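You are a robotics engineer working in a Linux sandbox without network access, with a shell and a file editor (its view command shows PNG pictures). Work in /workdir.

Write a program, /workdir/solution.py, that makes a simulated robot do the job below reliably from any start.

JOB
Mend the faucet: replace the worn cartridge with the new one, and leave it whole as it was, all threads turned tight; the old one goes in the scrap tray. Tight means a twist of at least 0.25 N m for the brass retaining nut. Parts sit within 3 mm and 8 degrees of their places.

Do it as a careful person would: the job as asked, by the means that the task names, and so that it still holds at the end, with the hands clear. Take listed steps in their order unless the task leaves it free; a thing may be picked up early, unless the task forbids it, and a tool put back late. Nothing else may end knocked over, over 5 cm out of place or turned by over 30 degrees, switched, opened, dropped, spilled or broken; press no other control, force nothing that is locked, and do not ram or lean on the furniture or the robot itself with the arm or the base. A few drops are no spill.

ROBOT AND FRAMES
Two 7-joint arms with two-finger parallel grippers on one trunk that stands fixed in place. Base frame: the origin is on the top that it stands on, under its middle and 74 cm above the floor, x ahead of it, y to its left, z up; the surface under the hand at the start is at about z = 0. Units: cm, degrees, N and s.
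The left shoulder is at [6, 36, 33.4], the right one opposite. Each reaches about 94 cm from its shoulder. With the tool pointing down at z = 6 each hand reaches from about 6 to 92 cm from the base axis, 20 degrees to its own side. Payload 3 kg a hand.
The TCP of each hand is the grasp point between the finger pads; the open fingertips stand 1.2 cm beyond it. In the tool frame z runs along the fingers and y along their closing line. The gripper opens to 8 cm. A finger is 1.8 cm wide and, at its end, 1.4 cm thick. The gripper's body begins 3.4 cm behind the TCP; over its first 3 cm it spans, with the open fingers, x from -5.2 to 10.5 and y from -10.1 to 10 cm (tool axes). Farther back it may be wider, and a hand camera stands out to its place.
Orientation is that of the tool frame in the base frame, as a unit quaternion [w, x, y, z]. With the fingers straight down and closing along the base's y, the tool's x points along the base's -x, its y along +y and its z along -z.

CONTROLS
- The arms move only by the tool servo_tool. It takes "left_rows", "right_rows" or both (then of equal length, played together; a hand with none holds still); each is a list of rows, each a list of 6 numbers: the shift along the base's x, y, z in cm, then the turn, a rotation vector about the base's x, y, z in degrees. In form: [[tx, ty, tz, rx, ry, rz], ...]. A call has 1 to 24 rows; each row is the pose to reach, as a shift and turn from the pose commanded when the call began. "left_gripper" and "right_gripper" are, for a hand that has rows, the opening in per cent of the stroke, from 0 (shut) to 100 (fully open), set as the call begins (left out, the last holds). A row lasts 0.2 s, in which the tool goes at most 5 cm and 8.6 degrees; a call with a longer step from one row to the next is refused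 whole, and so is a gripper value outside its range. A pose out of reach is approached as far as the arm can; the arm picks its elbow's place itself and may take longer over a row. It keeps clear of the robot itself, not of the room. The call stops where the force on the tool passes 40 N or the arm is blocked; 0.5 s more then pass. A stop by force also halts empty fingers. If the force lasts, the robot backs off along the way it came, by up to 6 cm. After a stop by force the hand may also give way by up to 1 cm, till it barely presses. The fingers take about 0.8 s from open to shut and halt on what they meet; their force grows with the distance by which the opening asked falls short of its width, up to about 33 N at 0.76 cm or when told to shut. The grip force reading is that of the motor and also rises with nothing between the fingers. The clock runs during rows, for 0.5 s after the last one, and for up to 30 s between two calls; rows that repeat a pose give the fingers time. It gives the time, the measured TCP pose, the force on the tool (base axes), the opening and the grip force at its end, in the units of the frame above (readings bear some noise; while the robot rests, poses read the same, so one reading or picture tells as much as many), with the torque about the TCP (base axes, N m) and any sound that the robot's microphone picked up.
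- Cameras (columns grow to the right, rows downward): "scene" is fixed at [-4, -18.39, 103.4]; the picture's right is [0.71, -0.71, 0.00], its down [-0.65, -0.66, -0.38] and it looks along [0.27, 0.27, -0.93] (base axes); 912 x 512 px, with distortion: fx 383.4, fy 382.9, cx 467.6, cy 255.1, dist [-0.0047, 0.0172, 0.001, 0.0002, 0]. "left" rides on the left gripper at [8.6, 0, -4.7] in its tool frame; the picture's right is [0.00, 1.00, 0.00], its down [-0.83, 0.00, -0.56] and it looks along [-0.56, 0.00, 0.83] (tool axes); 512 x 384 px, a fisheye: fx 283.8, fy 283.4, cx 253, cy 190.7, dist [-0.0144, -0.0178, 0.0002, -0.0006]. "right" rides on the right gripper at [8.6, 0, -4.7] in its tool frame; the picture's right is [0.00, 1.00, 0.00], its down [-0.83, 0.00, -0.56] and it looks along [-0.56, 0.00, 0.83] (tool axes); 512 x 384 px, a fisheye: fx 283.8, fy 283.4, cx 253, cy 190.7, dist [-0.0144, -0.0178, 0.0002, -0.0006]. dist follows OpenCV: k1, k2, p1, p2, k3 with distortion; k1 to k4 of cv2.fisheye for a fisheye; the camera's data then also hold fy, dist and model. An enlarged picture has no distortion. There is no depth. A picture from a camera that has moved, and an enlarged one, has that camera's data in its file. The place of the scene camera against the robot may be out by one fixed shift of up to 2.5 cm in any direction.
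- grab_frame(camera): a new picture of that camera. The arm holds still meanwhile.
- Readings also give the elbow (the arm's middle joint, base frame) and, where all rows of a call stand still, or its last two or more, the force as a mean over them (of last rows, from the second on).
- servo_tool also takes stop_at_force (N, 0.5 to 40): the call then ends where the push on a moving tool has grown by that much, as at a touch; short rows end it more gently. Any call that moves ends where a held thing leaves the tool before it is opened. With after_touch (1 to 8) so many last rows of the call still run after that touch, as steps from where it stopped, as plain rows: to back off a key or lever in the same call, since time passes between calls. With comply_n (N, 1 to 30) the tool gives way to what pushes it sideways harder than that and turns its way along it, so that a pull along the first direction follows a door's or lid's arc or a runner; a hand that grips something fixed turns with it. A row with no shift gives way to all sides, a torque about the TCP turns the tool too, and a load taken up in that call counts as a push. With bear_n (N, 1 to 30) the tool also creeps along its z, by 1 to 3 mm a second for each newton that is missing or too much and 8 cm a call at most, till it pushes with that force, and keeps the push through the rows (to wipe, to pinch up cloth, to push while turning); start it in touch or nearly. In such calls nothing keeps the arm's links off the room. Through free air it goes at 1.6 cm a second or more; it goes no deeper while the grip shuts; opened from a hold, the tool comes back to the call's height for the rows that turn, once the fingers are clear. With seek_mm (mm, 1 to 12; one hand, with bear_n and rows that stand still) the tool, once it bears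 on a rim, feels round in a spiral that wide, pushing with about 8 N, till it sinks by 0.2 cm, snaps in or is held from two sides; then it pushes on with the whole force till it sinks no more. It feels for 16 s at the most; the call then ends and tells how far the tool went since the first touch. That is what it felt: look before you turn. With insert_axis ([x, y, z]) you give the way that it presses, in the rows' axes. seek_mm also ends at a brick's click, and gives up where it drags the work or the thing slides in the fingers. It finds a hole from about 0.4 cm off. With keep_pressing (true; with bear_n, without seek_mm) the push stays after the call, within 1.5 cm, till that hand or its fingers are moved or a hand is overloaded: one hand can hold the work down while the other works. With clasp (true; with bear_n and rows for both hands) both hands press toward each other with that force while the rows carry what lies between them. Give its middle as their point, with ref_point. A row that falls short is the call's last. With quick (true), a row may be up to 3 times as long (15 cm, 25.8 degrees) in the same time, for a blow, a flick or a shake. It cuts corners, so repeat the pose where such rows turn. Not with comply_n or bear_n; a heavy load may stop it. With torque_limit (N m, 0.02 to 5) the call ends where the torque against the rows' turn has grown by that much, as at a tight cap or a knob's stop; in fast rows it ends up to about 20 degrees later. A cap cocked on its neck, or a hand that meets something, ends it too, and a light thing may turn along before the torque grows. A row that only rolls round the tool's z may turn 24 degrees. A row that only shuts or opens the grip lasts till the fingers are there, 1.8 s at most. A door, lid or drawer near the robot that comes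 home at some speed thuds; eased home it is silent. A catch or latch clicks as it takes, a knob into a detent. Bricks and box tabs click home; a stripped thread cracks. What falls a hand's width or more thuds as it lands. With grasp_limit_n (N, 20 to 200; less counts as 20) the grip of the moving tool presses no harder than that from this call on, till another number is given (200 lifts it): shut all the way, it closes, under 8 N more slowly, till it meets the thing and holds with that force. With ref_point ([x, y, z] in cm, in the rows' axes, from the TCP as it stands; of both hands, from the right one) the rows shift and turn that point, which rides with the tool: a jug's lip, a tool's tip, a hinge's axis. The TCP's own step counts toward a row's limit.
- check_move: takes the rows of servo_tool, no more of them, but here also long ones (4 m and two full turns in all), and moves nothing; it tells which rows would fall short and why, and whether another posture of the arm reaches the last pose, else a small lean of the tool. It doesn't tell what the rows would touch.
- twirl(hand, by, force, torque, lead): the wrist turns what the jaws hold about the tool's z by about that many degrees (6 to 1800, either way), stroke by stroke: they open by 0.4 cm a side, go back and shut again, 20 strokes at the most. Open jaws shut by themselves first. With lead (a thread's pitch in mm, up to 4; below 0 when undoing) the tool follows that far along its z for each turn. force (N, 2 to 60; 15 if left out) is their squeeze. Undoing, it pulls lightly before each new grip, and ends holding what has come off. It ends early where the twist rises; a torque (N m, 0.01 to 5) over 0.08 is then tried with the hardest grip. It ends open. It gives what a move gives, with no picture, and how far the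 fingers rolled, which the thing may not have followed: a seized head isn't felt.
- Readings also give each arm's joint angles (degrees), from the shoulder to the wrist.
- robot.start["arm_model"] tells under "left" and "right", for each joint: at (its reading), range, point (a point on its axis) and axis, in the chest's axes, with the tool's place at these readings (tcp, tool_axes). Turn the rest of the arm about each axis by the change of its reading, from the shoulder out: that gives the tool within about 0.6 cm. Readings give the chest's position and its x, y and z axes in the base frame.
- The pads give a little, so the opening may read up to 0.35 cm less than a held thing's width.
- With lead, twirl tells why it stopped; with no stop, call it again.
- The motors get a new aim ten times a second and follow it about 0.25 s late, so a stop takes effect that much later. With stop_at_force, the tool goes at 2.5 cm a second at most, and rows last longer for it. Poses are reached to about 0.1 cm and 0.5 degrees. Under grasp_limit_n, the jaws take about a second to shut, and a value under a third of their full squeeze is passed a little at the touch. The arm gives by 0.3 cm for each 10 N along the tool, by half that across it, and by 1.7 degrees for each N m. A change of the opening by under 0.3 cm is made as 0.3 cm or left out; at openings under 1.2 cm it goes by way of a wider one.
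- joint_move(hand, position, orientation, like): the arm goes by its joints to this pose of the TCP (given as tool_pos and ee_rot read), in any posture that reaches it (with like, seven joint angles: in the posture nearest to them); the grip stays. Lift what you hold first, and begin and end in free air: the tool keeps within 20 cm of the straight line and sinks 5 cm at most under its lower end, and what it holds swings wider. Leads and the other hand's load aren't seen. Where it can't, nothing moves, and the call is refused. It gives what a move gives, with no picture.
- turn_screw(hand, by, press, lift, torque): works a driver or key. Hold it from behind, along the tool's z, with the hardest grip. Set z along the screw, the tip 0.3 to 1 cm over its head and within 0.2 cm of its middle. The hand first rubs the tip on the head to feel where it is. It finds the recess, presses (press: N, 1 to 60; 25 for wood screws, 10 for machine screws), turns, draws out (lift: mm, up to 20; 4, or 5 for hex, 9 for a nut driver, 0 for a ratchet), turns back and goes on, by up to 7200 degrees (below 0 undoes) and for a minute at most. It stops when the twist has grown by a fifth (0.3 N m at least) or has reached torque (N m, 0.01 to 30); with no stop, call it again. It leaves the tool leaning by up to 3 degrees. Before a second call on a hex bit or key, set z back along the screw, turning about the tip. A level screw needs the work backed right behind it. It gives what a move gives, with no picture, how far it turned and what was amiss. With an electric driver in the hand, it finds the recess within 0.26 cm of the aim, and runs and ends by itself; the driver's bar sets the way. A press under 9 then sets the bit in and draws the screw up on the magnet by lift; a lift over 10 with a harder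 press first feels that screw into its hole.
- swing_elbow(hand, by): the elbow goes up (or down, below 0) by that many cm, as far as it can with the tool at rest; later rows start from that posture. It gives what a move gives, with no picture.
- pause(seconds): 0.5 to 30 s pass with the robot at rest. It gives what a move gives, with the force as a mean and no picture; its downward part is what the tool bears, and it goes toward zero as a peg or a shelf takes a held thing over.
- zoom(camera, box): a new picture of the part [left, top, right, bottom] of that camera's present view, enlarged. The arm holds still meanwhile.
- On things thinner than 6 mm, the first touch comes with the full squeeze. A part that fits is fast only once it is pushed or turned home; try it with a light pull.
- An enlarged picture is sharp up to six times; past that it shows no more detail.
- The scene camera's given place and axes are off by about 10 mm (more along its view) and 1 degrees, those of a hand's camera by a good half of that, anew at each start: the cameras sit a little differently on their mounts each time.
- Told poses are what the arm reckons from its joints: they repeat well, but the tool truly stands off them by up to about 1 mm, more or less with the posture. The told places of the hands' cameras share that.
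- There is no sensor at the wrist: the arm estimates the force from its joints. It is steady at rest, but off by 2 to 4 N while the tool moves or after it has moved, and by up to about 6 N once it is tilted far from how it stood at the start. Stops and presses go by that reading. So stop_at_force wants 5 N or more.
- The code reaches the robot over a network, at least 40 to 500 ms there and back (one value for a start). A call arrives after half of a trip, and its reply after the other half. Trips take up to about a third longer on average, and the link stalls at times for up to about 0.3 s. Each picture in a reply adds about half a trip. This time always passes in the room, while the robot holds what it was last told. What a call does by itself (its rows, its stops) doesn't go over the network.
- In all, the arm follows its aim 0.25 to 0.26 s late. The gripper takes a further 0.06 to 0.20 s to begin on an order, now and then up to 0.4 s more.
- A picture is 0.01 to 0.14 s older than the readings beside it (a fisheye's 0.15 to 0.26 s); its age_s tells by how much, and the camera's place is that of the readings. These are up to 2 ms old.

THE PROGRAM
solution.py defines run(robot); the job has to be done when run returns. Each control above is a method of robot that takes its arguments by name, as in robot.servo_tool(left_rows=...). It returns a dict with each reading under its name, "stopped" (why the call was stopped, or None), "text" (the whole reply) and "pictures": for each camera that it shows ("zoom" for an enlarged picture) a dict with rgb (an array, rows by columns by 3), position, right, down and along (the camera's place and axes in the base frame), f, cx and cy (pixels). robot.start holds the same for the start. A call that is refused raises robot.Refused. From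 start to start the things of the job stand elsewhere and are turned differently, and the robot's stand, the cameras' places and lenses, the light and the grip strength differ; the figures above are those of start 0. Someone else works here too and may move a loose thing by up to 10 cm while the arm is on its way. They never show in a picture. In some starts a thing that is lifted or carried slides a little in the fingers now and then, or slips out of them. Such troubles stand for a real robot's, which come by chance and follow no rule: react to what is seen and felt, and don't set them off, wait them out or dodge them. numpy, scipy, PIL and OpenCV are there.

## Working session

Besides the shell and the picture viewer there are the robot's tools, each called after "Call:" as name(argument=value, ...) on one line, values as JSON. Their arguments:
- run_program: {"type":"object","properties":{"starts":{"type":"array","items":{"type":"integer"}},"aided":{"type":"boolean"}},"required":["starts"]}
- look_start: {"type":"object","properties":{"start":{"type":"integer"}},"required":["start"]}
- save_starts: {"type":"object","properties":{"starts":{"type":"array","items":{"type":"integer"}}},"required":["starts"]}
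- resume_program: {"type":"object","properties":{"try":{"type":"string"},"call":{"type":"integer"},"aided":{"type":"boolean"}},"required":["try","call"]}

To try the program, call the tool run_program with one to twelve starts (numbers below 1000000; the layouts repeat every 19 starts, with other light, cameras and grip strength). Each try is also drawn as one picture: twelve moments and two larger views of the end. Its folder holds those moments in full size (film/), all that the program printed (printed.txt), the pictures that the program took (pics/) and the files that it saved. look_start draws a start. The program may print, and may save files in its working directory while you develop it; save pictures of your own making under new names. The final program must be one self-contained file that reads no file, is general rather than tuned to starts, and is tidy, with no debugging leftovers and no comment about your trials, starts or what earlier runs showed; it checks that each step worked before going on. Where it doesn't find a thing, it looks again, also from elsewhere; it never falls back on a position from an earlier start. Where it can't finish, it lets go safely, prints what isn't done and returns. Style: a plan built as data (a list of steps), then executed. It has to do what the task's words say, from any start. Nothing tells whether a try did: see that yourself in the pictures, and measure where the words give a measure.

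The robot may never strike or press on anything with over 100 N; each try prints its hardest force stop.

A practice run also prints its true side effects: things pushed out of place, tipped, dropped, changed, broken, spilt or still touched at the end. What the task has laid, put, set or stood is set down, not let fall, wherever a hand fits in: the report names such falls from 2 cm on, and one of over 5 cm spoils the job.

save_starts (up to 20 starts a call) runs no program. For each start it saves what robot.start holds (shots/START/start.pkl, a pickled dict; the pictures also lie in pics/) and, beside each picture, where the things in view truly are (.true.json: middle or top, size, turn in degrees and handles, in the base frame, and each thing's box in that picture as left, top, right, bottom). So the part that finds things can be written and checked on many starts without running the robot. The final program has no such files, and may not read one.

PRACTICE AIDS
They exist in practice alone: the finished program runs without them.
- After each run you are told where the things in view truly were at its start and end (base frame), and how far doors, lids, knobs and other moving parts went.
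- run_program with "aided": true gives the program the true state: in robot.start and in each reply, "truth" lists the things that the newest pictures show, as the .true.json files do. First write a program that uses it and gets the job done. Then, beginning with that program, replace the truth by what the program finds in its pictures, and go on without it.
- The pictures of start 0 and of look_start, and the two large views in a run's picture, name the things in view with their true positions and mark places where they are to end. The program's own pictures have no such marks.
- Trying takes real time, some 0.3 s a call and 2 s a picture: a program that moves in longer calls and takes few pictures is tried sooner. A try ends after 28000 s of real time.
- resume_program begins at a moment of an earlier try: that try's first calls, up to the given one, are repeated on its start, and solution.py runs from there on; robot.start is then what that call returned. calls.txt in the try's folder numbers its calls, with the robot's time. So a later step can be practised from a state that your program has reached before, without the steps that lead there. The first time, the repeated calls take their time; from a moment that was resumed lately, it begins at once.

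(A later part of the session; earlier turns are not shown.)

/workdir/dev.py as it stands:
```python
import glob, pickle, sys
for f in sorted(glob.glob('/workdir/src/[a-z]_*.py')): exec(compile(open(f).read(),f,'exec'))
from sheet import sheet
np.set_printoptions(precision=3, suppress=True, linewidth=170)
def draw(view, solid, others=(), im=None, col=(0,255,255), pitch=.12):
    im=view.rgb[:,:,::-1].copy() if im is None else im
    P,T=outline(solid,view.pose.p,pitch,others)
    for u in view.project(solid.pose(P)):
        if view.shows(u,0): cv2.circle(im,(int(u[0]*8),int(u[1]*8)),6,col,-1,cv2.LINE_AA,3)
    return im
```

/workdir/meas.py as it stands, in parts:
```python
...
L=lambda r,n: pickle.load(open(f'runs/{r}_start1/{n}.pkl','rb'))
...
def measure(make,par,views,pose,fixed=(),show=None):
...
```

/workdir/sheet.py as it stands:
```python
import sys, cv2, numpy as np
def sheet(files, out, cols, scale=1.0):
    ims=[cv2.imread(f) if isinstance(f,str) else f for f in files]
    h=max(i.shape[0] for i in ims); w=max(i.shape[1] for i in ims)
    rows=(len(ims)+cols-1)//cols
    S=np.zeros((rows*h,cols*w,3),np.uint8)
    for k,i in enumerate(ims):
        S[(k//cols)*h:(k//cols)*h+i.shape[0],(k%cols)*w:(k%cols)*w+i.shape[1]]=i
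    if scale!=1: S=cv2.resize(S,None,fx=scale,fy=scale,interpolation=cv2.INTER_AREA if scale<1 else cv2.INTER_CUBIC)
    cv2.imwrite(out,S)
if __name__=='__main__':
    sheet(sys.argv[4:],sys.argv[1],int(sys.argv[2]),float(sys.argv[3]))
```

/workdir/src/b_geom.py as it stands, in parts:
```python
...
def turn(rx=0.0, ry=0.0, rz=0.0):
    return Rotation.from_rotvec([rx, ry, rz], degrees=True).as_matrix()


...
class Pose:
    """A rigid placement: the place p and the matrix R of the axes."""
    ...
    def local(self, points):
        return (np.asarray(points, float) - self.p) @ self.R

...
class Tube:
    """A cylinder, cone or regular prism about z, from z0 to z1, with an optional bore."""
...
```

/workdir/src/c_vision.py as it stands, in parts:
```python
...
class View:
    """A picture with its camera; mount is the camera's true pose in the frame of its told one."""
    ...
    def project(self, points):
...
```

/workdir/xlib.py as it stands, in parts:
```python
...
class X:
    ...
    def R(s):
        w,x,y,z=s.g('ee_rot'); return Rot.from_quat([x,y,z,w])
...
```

View /workdir/v/a.png

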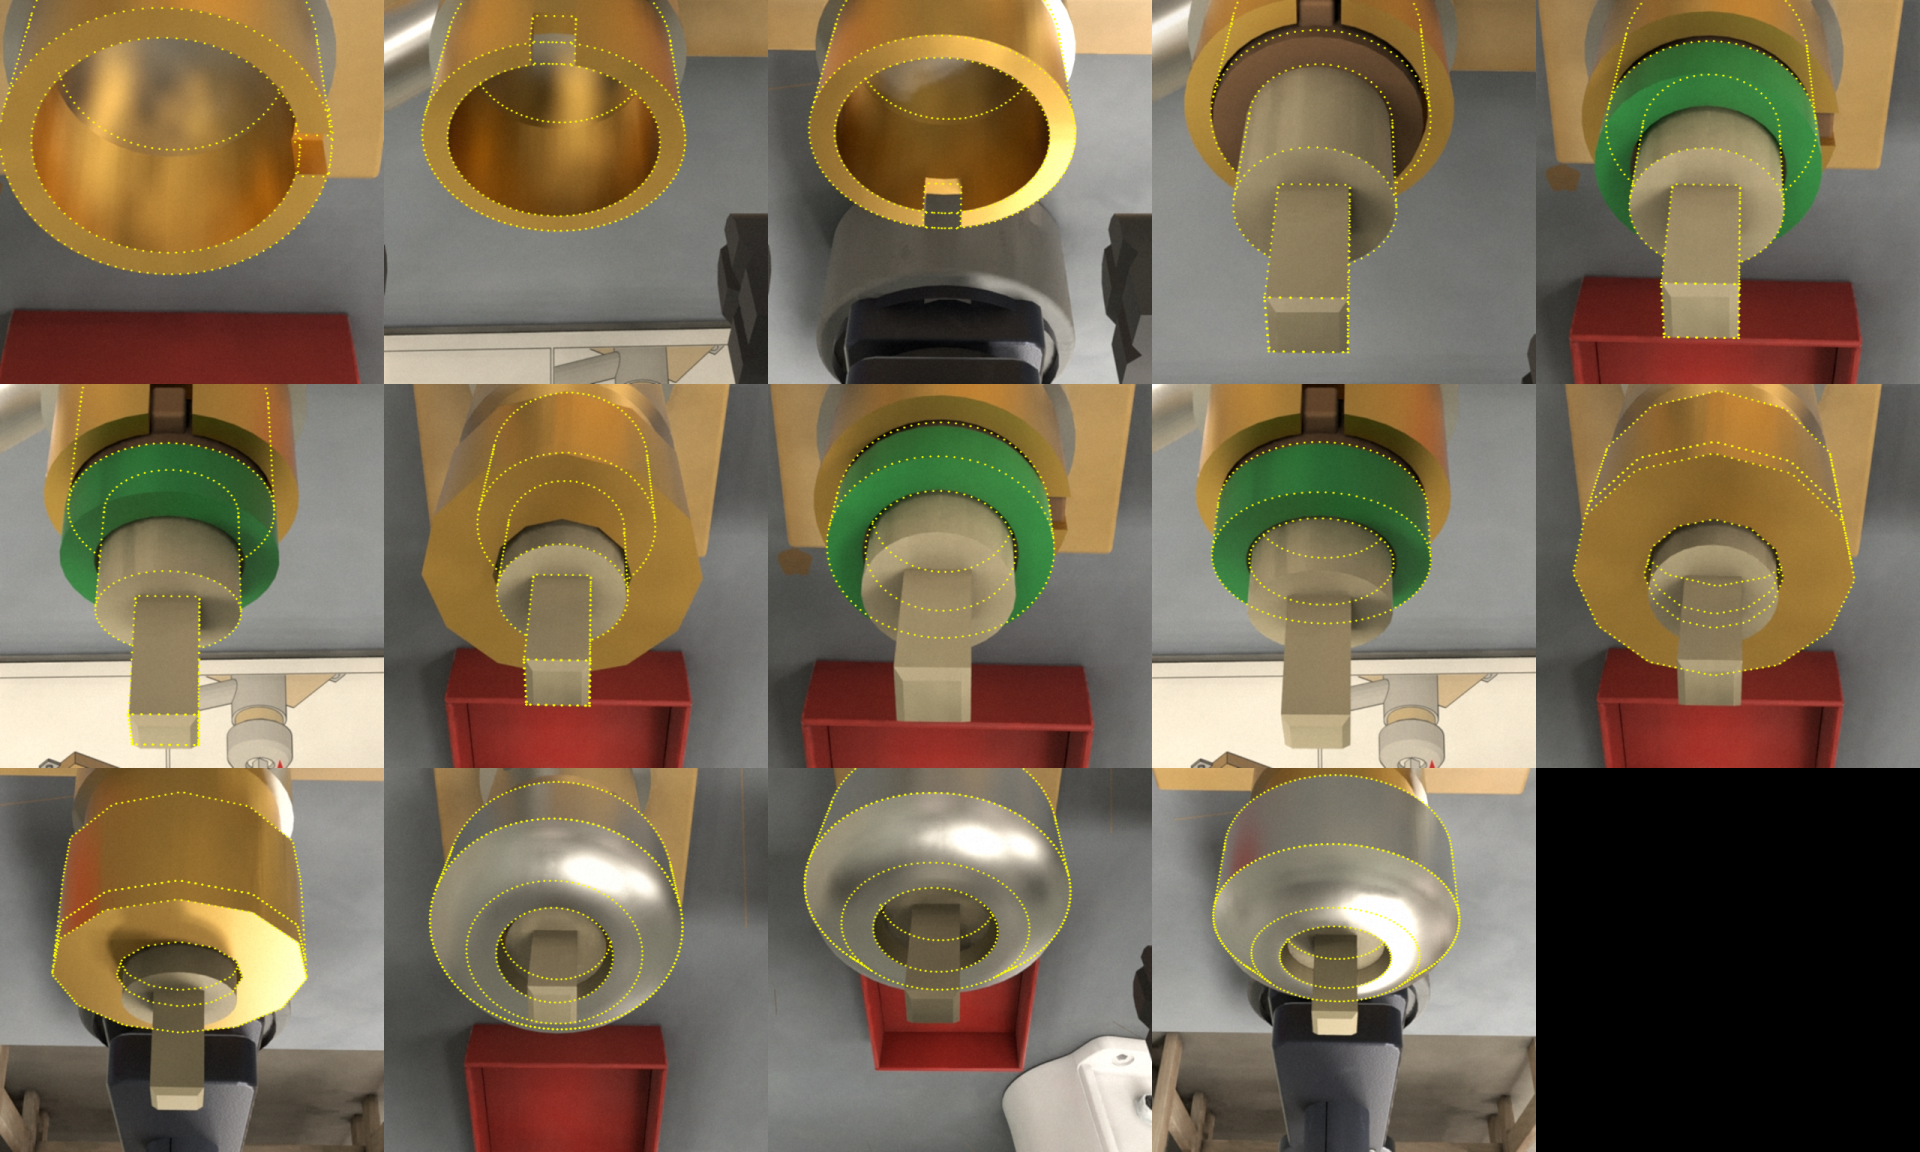

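```bash
cd /workdir; cat > meas2.py <<'EOF'
from meas import *
for n in ['n4','n5','r0','r1','r4','r5','w0']:
    print(n,[t['centre'] for t in L('011',n)['truth'] if t['name']=='leaflet'])
def tri(obs):
    V=[(View(L(*v)['pic'],M),np.array(u)) for v,u in obs]
    s=least_squares(lambda P:np.concatenate([v.project(P)-u for v,u in V]),[17,0,5]); return s.x,abs(s.fun).max().round(1)
S=[]
F=Pose((17.48,0.02,0))
sp=Pose((0,0,7.0),turn(rz=-60)@turn(ry=-14))
FAU=[Box((-4.75,-7.5,0),(4.75,7.5,2)),Tube(2,2.4,3.4),Tube(2.4,8.5,2.5),Box((2,-1,-1),(19.5,1,1),sp)]
LEV=[Tube(0,2.2,1.9),Box((-8.5,-.7,1.5),(-1.7,.7,2.2))]
TRAY=[Box((-5,-6,0),(5,6,3))]
lp=Pose((44.9,1.7,0),turn(rz=-10))
LEAF=[Box((0,-21,0),(.1,21,28.2),Pose((-9.65,0,0),turn(ry=20)))]
for n in ['a0','a1','a3','a4','a5','a6']:
    v=View(L('003',n)['pic'],M); im=cv2.resize(v.rgb[:,:,::-1],None,fx=1,fy=1)
    for s in (Solid(FAU,F),Solid(LEV,Pose((17.49,0,13.9),turn(ry=-4))),Solid(TRAY,Pose((17.5,20,0))),Solid(LEAF,lp)): im=draw(v,s,im=im,pitch=.5)
    S.append(im)
sheet(S,'v/a.png',3,1.25)
EOF
python3 meas2.py
```

```text
[ 0.559  0.271 -0.482  0.08  -1.066 -0.342 17.366  0.579 16.102 17.35  -0.625 16.099]
n4 [[44.9, 1.7, 13.3]]
n5 [[50.0, -0.1, 13.3]]
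r0 [[50.0, -0.1, 13.3]]
r1 [[50.0, -0.1, 13.3]]
r4 [[50.0, -0.1, 13.3]]
r5 [[50.0, -0.1, 13.3]]
w0 [[50.0, -0.1, 13.3]]
```

View /workdir/v/a.png

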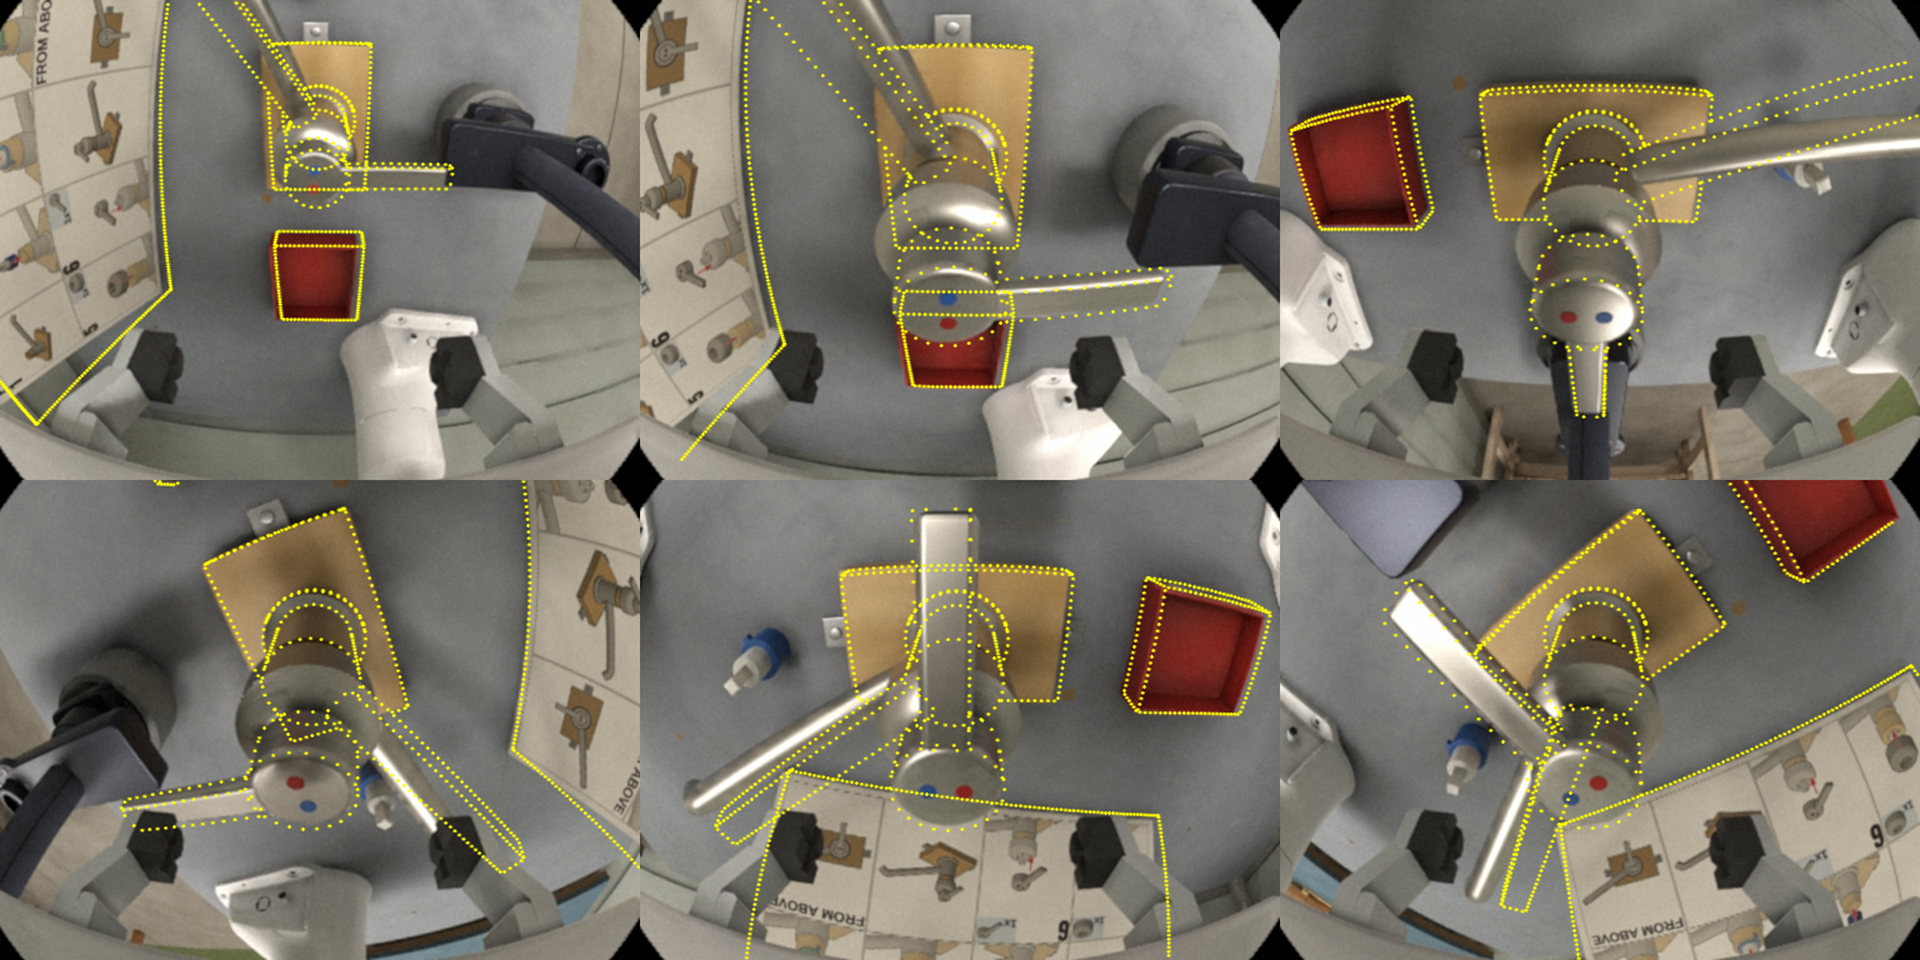

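```bash
cd /workdir; cat > meas2.py <<'EOF'
from meas import *
def tri(obs):
    V=[(View(L(*v)['pic'],M),np.array(u)) for v,u in obs]
    s=least_squares(lambda P:np.concatenate([v.project(P)-u for v,u in V]),[17,0,5]); return s.x,abs(s.fun).max().round(1)
print('tip',tri([(('003','a5'),(42,256)),(('003','a6'),(158,328)),(('003','a7'),(22,290))]))
print('mast corner',tri([(('003','a1'),(390,204)),(('003','a4'),(134,242))]), tri([(('003','a1'),(412,141)),(('003','a0'),(359,99))]))
S=[]
F=vec(17.47,.03,0)
def spout(z,az,el,r,l):
    class Tilted:
        fr=Pose((0,0,z),turn(rz=az)@turn(ry=90-el)); t=Tube(3,l,r)
        def gap(s,q): return s.t.gap(s.fr.local(q))
        def edges(s,eye,pitch): return [(s.fr(p),d@s.fr.R.T) for p,d in s.t.edges(s.fr.local(eye),.4)[2:]]
    return [Tilted()]
measure(spout,dict(z=6.5,az=-65,el=12,r=1.,l=18),[('003','a0'),('003','a1'),('003','a3'),('003','a4'),('003','a5'),('003','a6')],Pose(F),('l',),S)
measure(lambda r,w,l,z0,z1,f,tilt:[Tube(0,2.2-f,r),Box((-l+2,-w,z0),(0,w,z1),Pose((-2,0,0),turn(ry=tilt)))],dict(r=1.9,w=.65,l=8.4,z0=1.5,z1=2.1,f=.2,tilt=0),[('003','a1'),('003','a2'),('003','a3'),('003','a4'),('003','a5'),('003','a6')],Pose(F+[0,0,13.9],turn(ry=-4)),('f','tilt'),S)
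sheet(S[1:2]+S[4:5]+S[7:9]+S[10:],'v/a.png',3,1.2)
EOF
python3 meas2.py
```

```text
[ 0.559  0.271 -0.482  0.08  -1.066 -0.342 17.366  0.579 16.102 17.35  -0.625 16.099]
tip (array([ 25.624, -20.156,  10.67 ]), np.float64(1.6))
mast corner (array([10.01 , -0.204, 13.191]), np.float64(2.4)) (array([ 7.153, -2.17 ,  9.37 ]), np.float64(1.5))
{'z': 6.498, 'az': -65.0, 'el': 12.012, 'r': 1.012} pos [17.488  0.002 -0.176] yaw -0.3
{'r': 1.896, 'w': 0.59, 'l': 8.384, 'z0': 1.297, 'z1': 2.084} pos [17.548 -0.011 13.836] yaw -0.4
```

View /workdir/v/a.png

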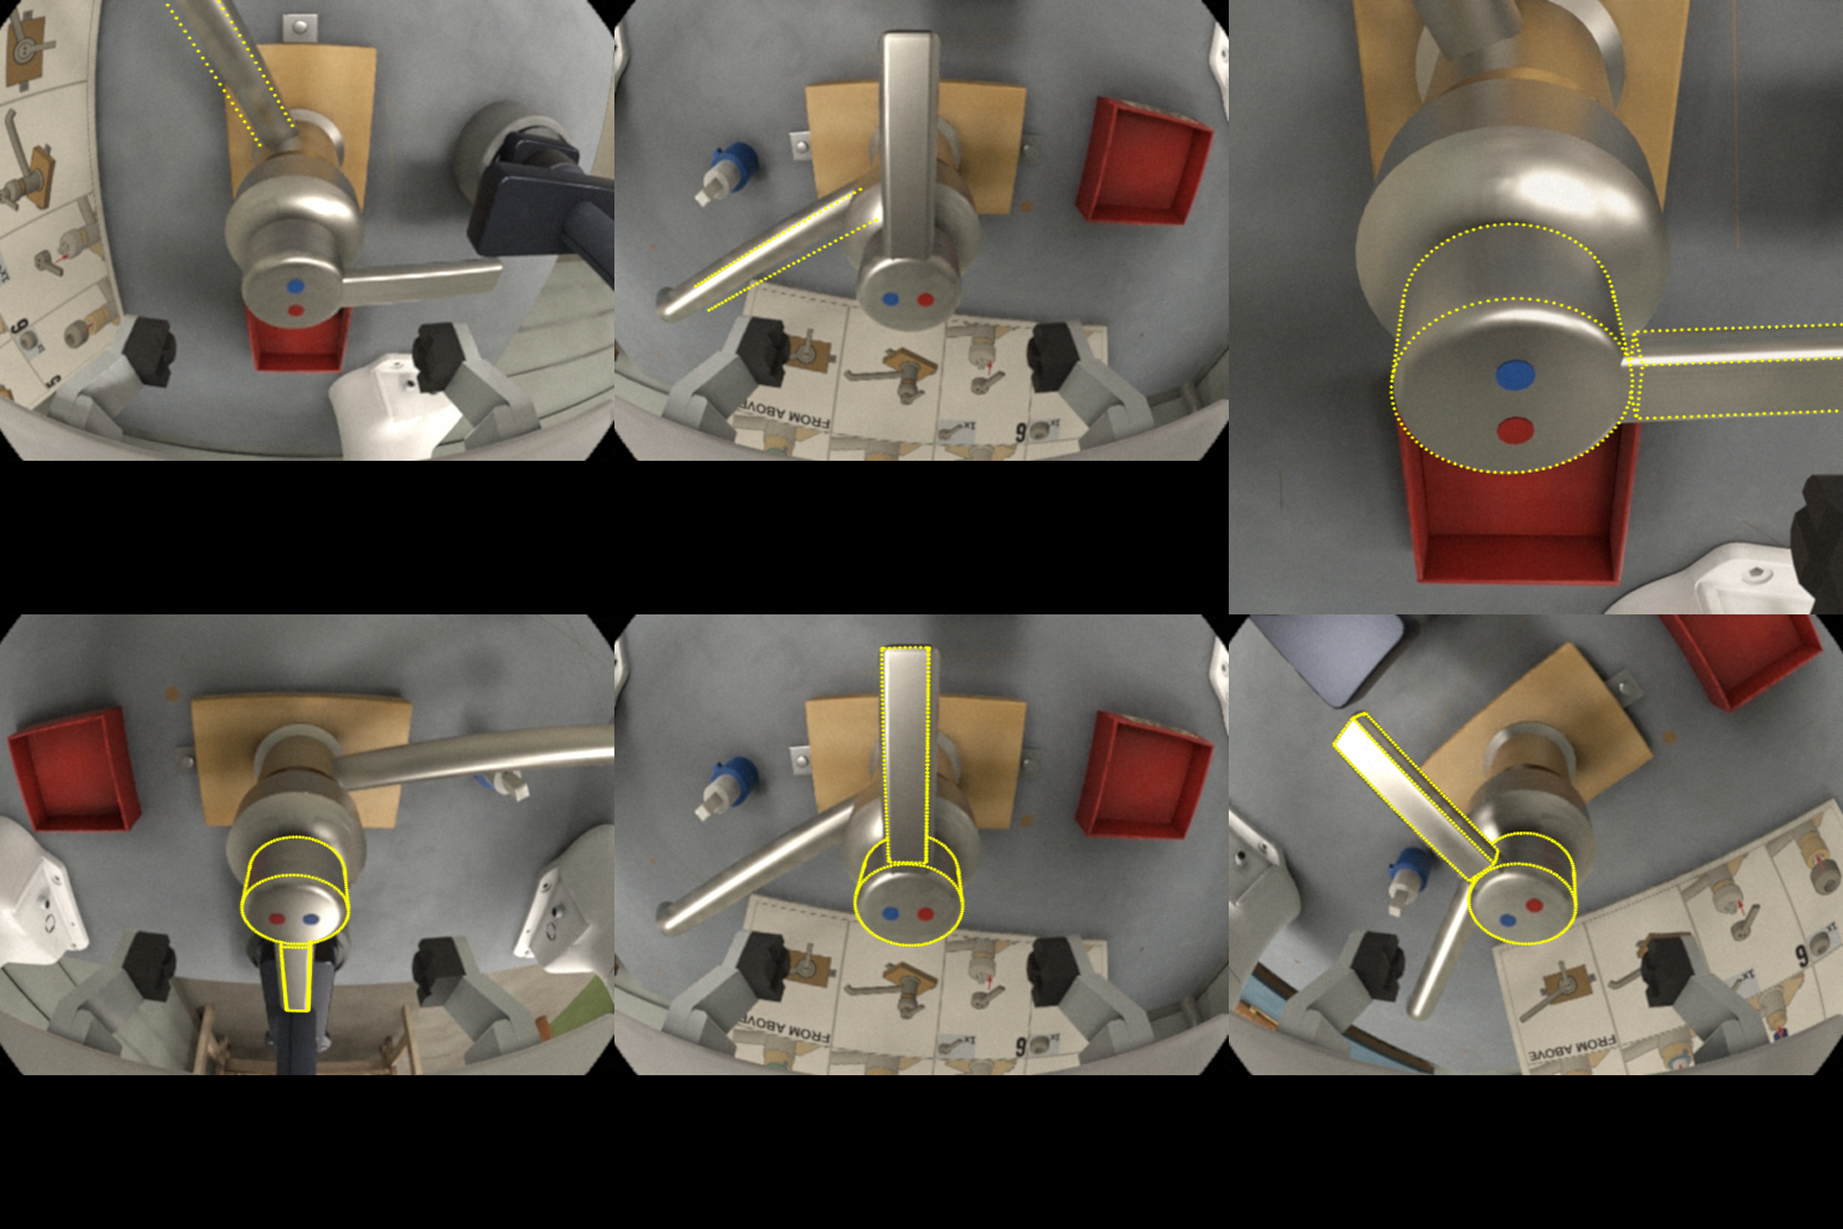

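```bash
cd /workdir
cat > col.py <<'EOF'
from dev import *
import json
def ch(px): t=np.log(px.astype(float)+25); return np.stack([t[...,0]-t[...,1],t[...,2]-t[...,1]],-1)
def show(name,im,box,white): x0,y0,x1,y1=box; c=ch(im[y0:y1,x0:x1].reshape(-1,3)); print(name,np.median(c,0)-white,c.std(0))
ld=lambda n:cv2.imread('runs/'+n+'.png')[:,:,::-1]
w=np.median(ch(ld('011_start1/r5')).reshape(-1,2),0); print('table',w)
show('ring',ld('011_start1/r4'),(180,200,300,260),w); show('ring2',ld('011_start1/r0'),(180,70,280,130),w)
show('nut',ld('011_start1/n5'),(170,120,310,170),w); show('nutside',ld('011_start1/n5'),(170,55,310,95),w)
show('worn',ld('011_start1/w4'),(20,90,120,180),w); show('worn2',ld('011_start1/w3'),(170,270,210,290),w); show('khaki',ld('011_start1/w4'),(20,210,100,250),w)
show('tray',ld('011_start1/w4'),(200,50,400,250),w); show('block',ld('003_start1/a1'),(205,45,305,65),w); show('blue',ld('003_start1/a7'),(80,143,95,152),w)
show('dome',ld('009_start1/d6'),(120,100,220,180),w); show('leaf',ld('003_start1/a0'),(85,110,115,200),w)
for s in range(19):
    P=pickle.load(open(f'shots/{s}/start.pkl','rb'))['pictures']; im=P['right']['rgb'][20:90,150:250]
    print(s,np.median(ch(im).reshape(-1,2),0),np.median(im),round(float(np.std(np.log(im[:,1:,1]+25.)-np.log(im[:,:-1,1]+25.))),4),end=' | ')
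EOF
python3 col.py
```

```text
table [-0.006 -0.011]
ring [-0.586 -0.508] [0.051 0.021]
ring2 [-0.589 -0.556] [0.047 0.017]
nut [ 0.244 -0.582] [0.009 0.017]
nutside [ 0.241 -0.479] [0.034 0.05 ]
worn [ 0.267 -0.309] [0.011 0.014]
worn2 [ 0.252 -0.284] [0.017 0.023]
khaki [ 0.086 -0.216] [0.009 0.011]
tray [ 0.828 -0.107] [0.035 0.018]
block [ 0.179 -0.331] [0.049 0.093]
blue [-0.288  0.313] [0.041 0.037]
dome [ 0.031 -0.097] [0.009 0.013]
leaf [ 0.055 -0.094] [0.036 0.044]
0 [-0.03   0.022] 108.0 0.0115 | 1 [-0.007 -0.022] 122.0 0.0134 | 2 [ 0.013 -0.02 ] 131.0 0.0116 | 3 [-0.03   0.029] 148.0 0.0081 | 4 [-0.03  -0.041] 112.0 0.0083 | 5 [-0.02 -0.05] 127.0 0.0064 | 6 [ 0.051 -0.103] 155.0 0.0352 | 7 [-0.012 -0.013] 139.0 0.0262 | 8 [-0.062  0.023] 109.0 0.0172 | 9 [-0.058  0.041] 111.0 0.0095 | 10 [ 0.043 -0.066] 126.0 0.0076 | 11 [-0.034 -0.045] 144.0 0.0061 | 12 [-0.037 -0.036] 170.0 0.0096 | 13 [ 0.006 -0.006] 134.0 0.0057 | 14 [-0.032  0.034] 150.0 0.0077 | 15 [-0.047  0.03 ] 108.0 0.0172 | 16 [-0.064  0.053] 122.0 0.0184 | 17 [ 0.006 -0.013] 130.0 0.0094 | 18 [-0.006 -0.071] 136.0 0.0293 | 
```

```bash
cd /workdir && ls -la . src runs && nproc && free -g
```

```text
.:
total 92
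drwxr-xr-x  8 agent agent 4096 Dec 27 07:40 .
drwxr-xr-x 22 root  root  4096 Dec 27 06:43 ..
-rw-r--r--  1 agent agent 1001 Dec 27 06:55 an1.py
-rw-r--r--  1 agent agent 1746 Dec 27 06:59 an2.py
-rw-r--r--  1 agent agent  899 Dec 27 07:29 an3.py
-rw-r--r--  1 agent agent 1279 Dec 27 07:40 col.py
-rw-r--r--  1 agent agent  528 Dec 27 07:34 dev.py
-rw-r--r--  1 agent agent  683 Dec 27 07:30 e.py
-rw-r--r--  1 agent agent  987 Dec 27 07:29 kin.py
-rw-r--r--  1 agent agent 3649 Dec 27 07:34 meas.py
-rw-r--r--  1 agent agent 1239 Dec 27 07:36 meas2.py
drwxr-xr-x  2 agent agent 4096 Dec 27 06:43 pics
drwxr-xr-x 16 agent agent 4096 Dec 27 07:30 runs
-rw-r--r--  1 agent agent  628 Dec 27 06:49 sheet.py
drwxr-xr-x 21 agent agent 4096 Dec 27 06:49 shots
-rw-r--r--  1 agent agent 5049 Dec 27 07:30 solution.py
drwxr-xr-x  2 agent agent 4096 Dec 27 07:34 src
drwxr-xr-x  3 agent agent 4096 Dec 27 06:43 start0
drwxr-xr-x  2 agent agent 4096 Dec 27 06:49 v
-rw-r--r--  1 agent agent 4366 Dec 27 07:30 xlib.py

runs:
total 64
drwxr-xr-x 16 agent agent 4096 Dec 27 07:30 .
drwxr-xr-x  8 agent agent 4096 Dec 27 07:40 ..
drwxr-xr-x  4 agent agent 4096 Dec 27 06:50 002_start1
drwxr-xr-x  4 agent agent 4096 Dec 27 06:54 003_start1
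drwxr-xr-x  4 agent agent 4096 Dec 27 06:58 004_start1
drwxr-xr-x  4 agent agent 4096 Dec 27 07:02 005_start1
drwxr-xr-x  4 agent agent 4096 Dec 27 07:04 006_start1
drwxr-xr-x  4 agent agent 4096 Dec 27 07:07 007_start1
drwxr-xr-x  4 agent agent 4096 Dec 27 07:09 008_start1
drwxr-xr-x  4 agent agent 4096 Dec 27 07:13 009_start1
drwxr-xr-x  4 agent agent 4096 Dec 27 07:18 010_start1
drwxr-xr-x  4 agent agent 4096 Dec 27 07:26 011_start1
drwxr-xr-x  4 agent agent 4096 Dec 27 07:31 012_start0
drwxr-xr-x  4 agent agent 4096 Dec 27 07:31 012_start11
drwxr-xr-x  4 agent agent 4096 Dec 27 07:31 012_start16
drwxr-xr-x  4 agent agent 4096 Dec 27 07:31 012_start6

src:
total 28
drwxr-xr-x 2 agent agent 4096 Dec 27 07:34 .
drwxr-xr-x 8 agent agent 4096 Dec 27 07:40 ..
-rw-r--r-- 1 agent agent  509 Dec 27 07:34 a_head.py
-rw-r--r-- 1 agent agent 5280 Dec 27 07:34 b_geom.py
-rw-r--r-- 1 agent agent 4599 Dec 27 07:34 c_vision.py
2
               total        used        free      shared  buff/cache   available
Mem:               3           0           3           0           0           3
Swap:              0           0           0
```

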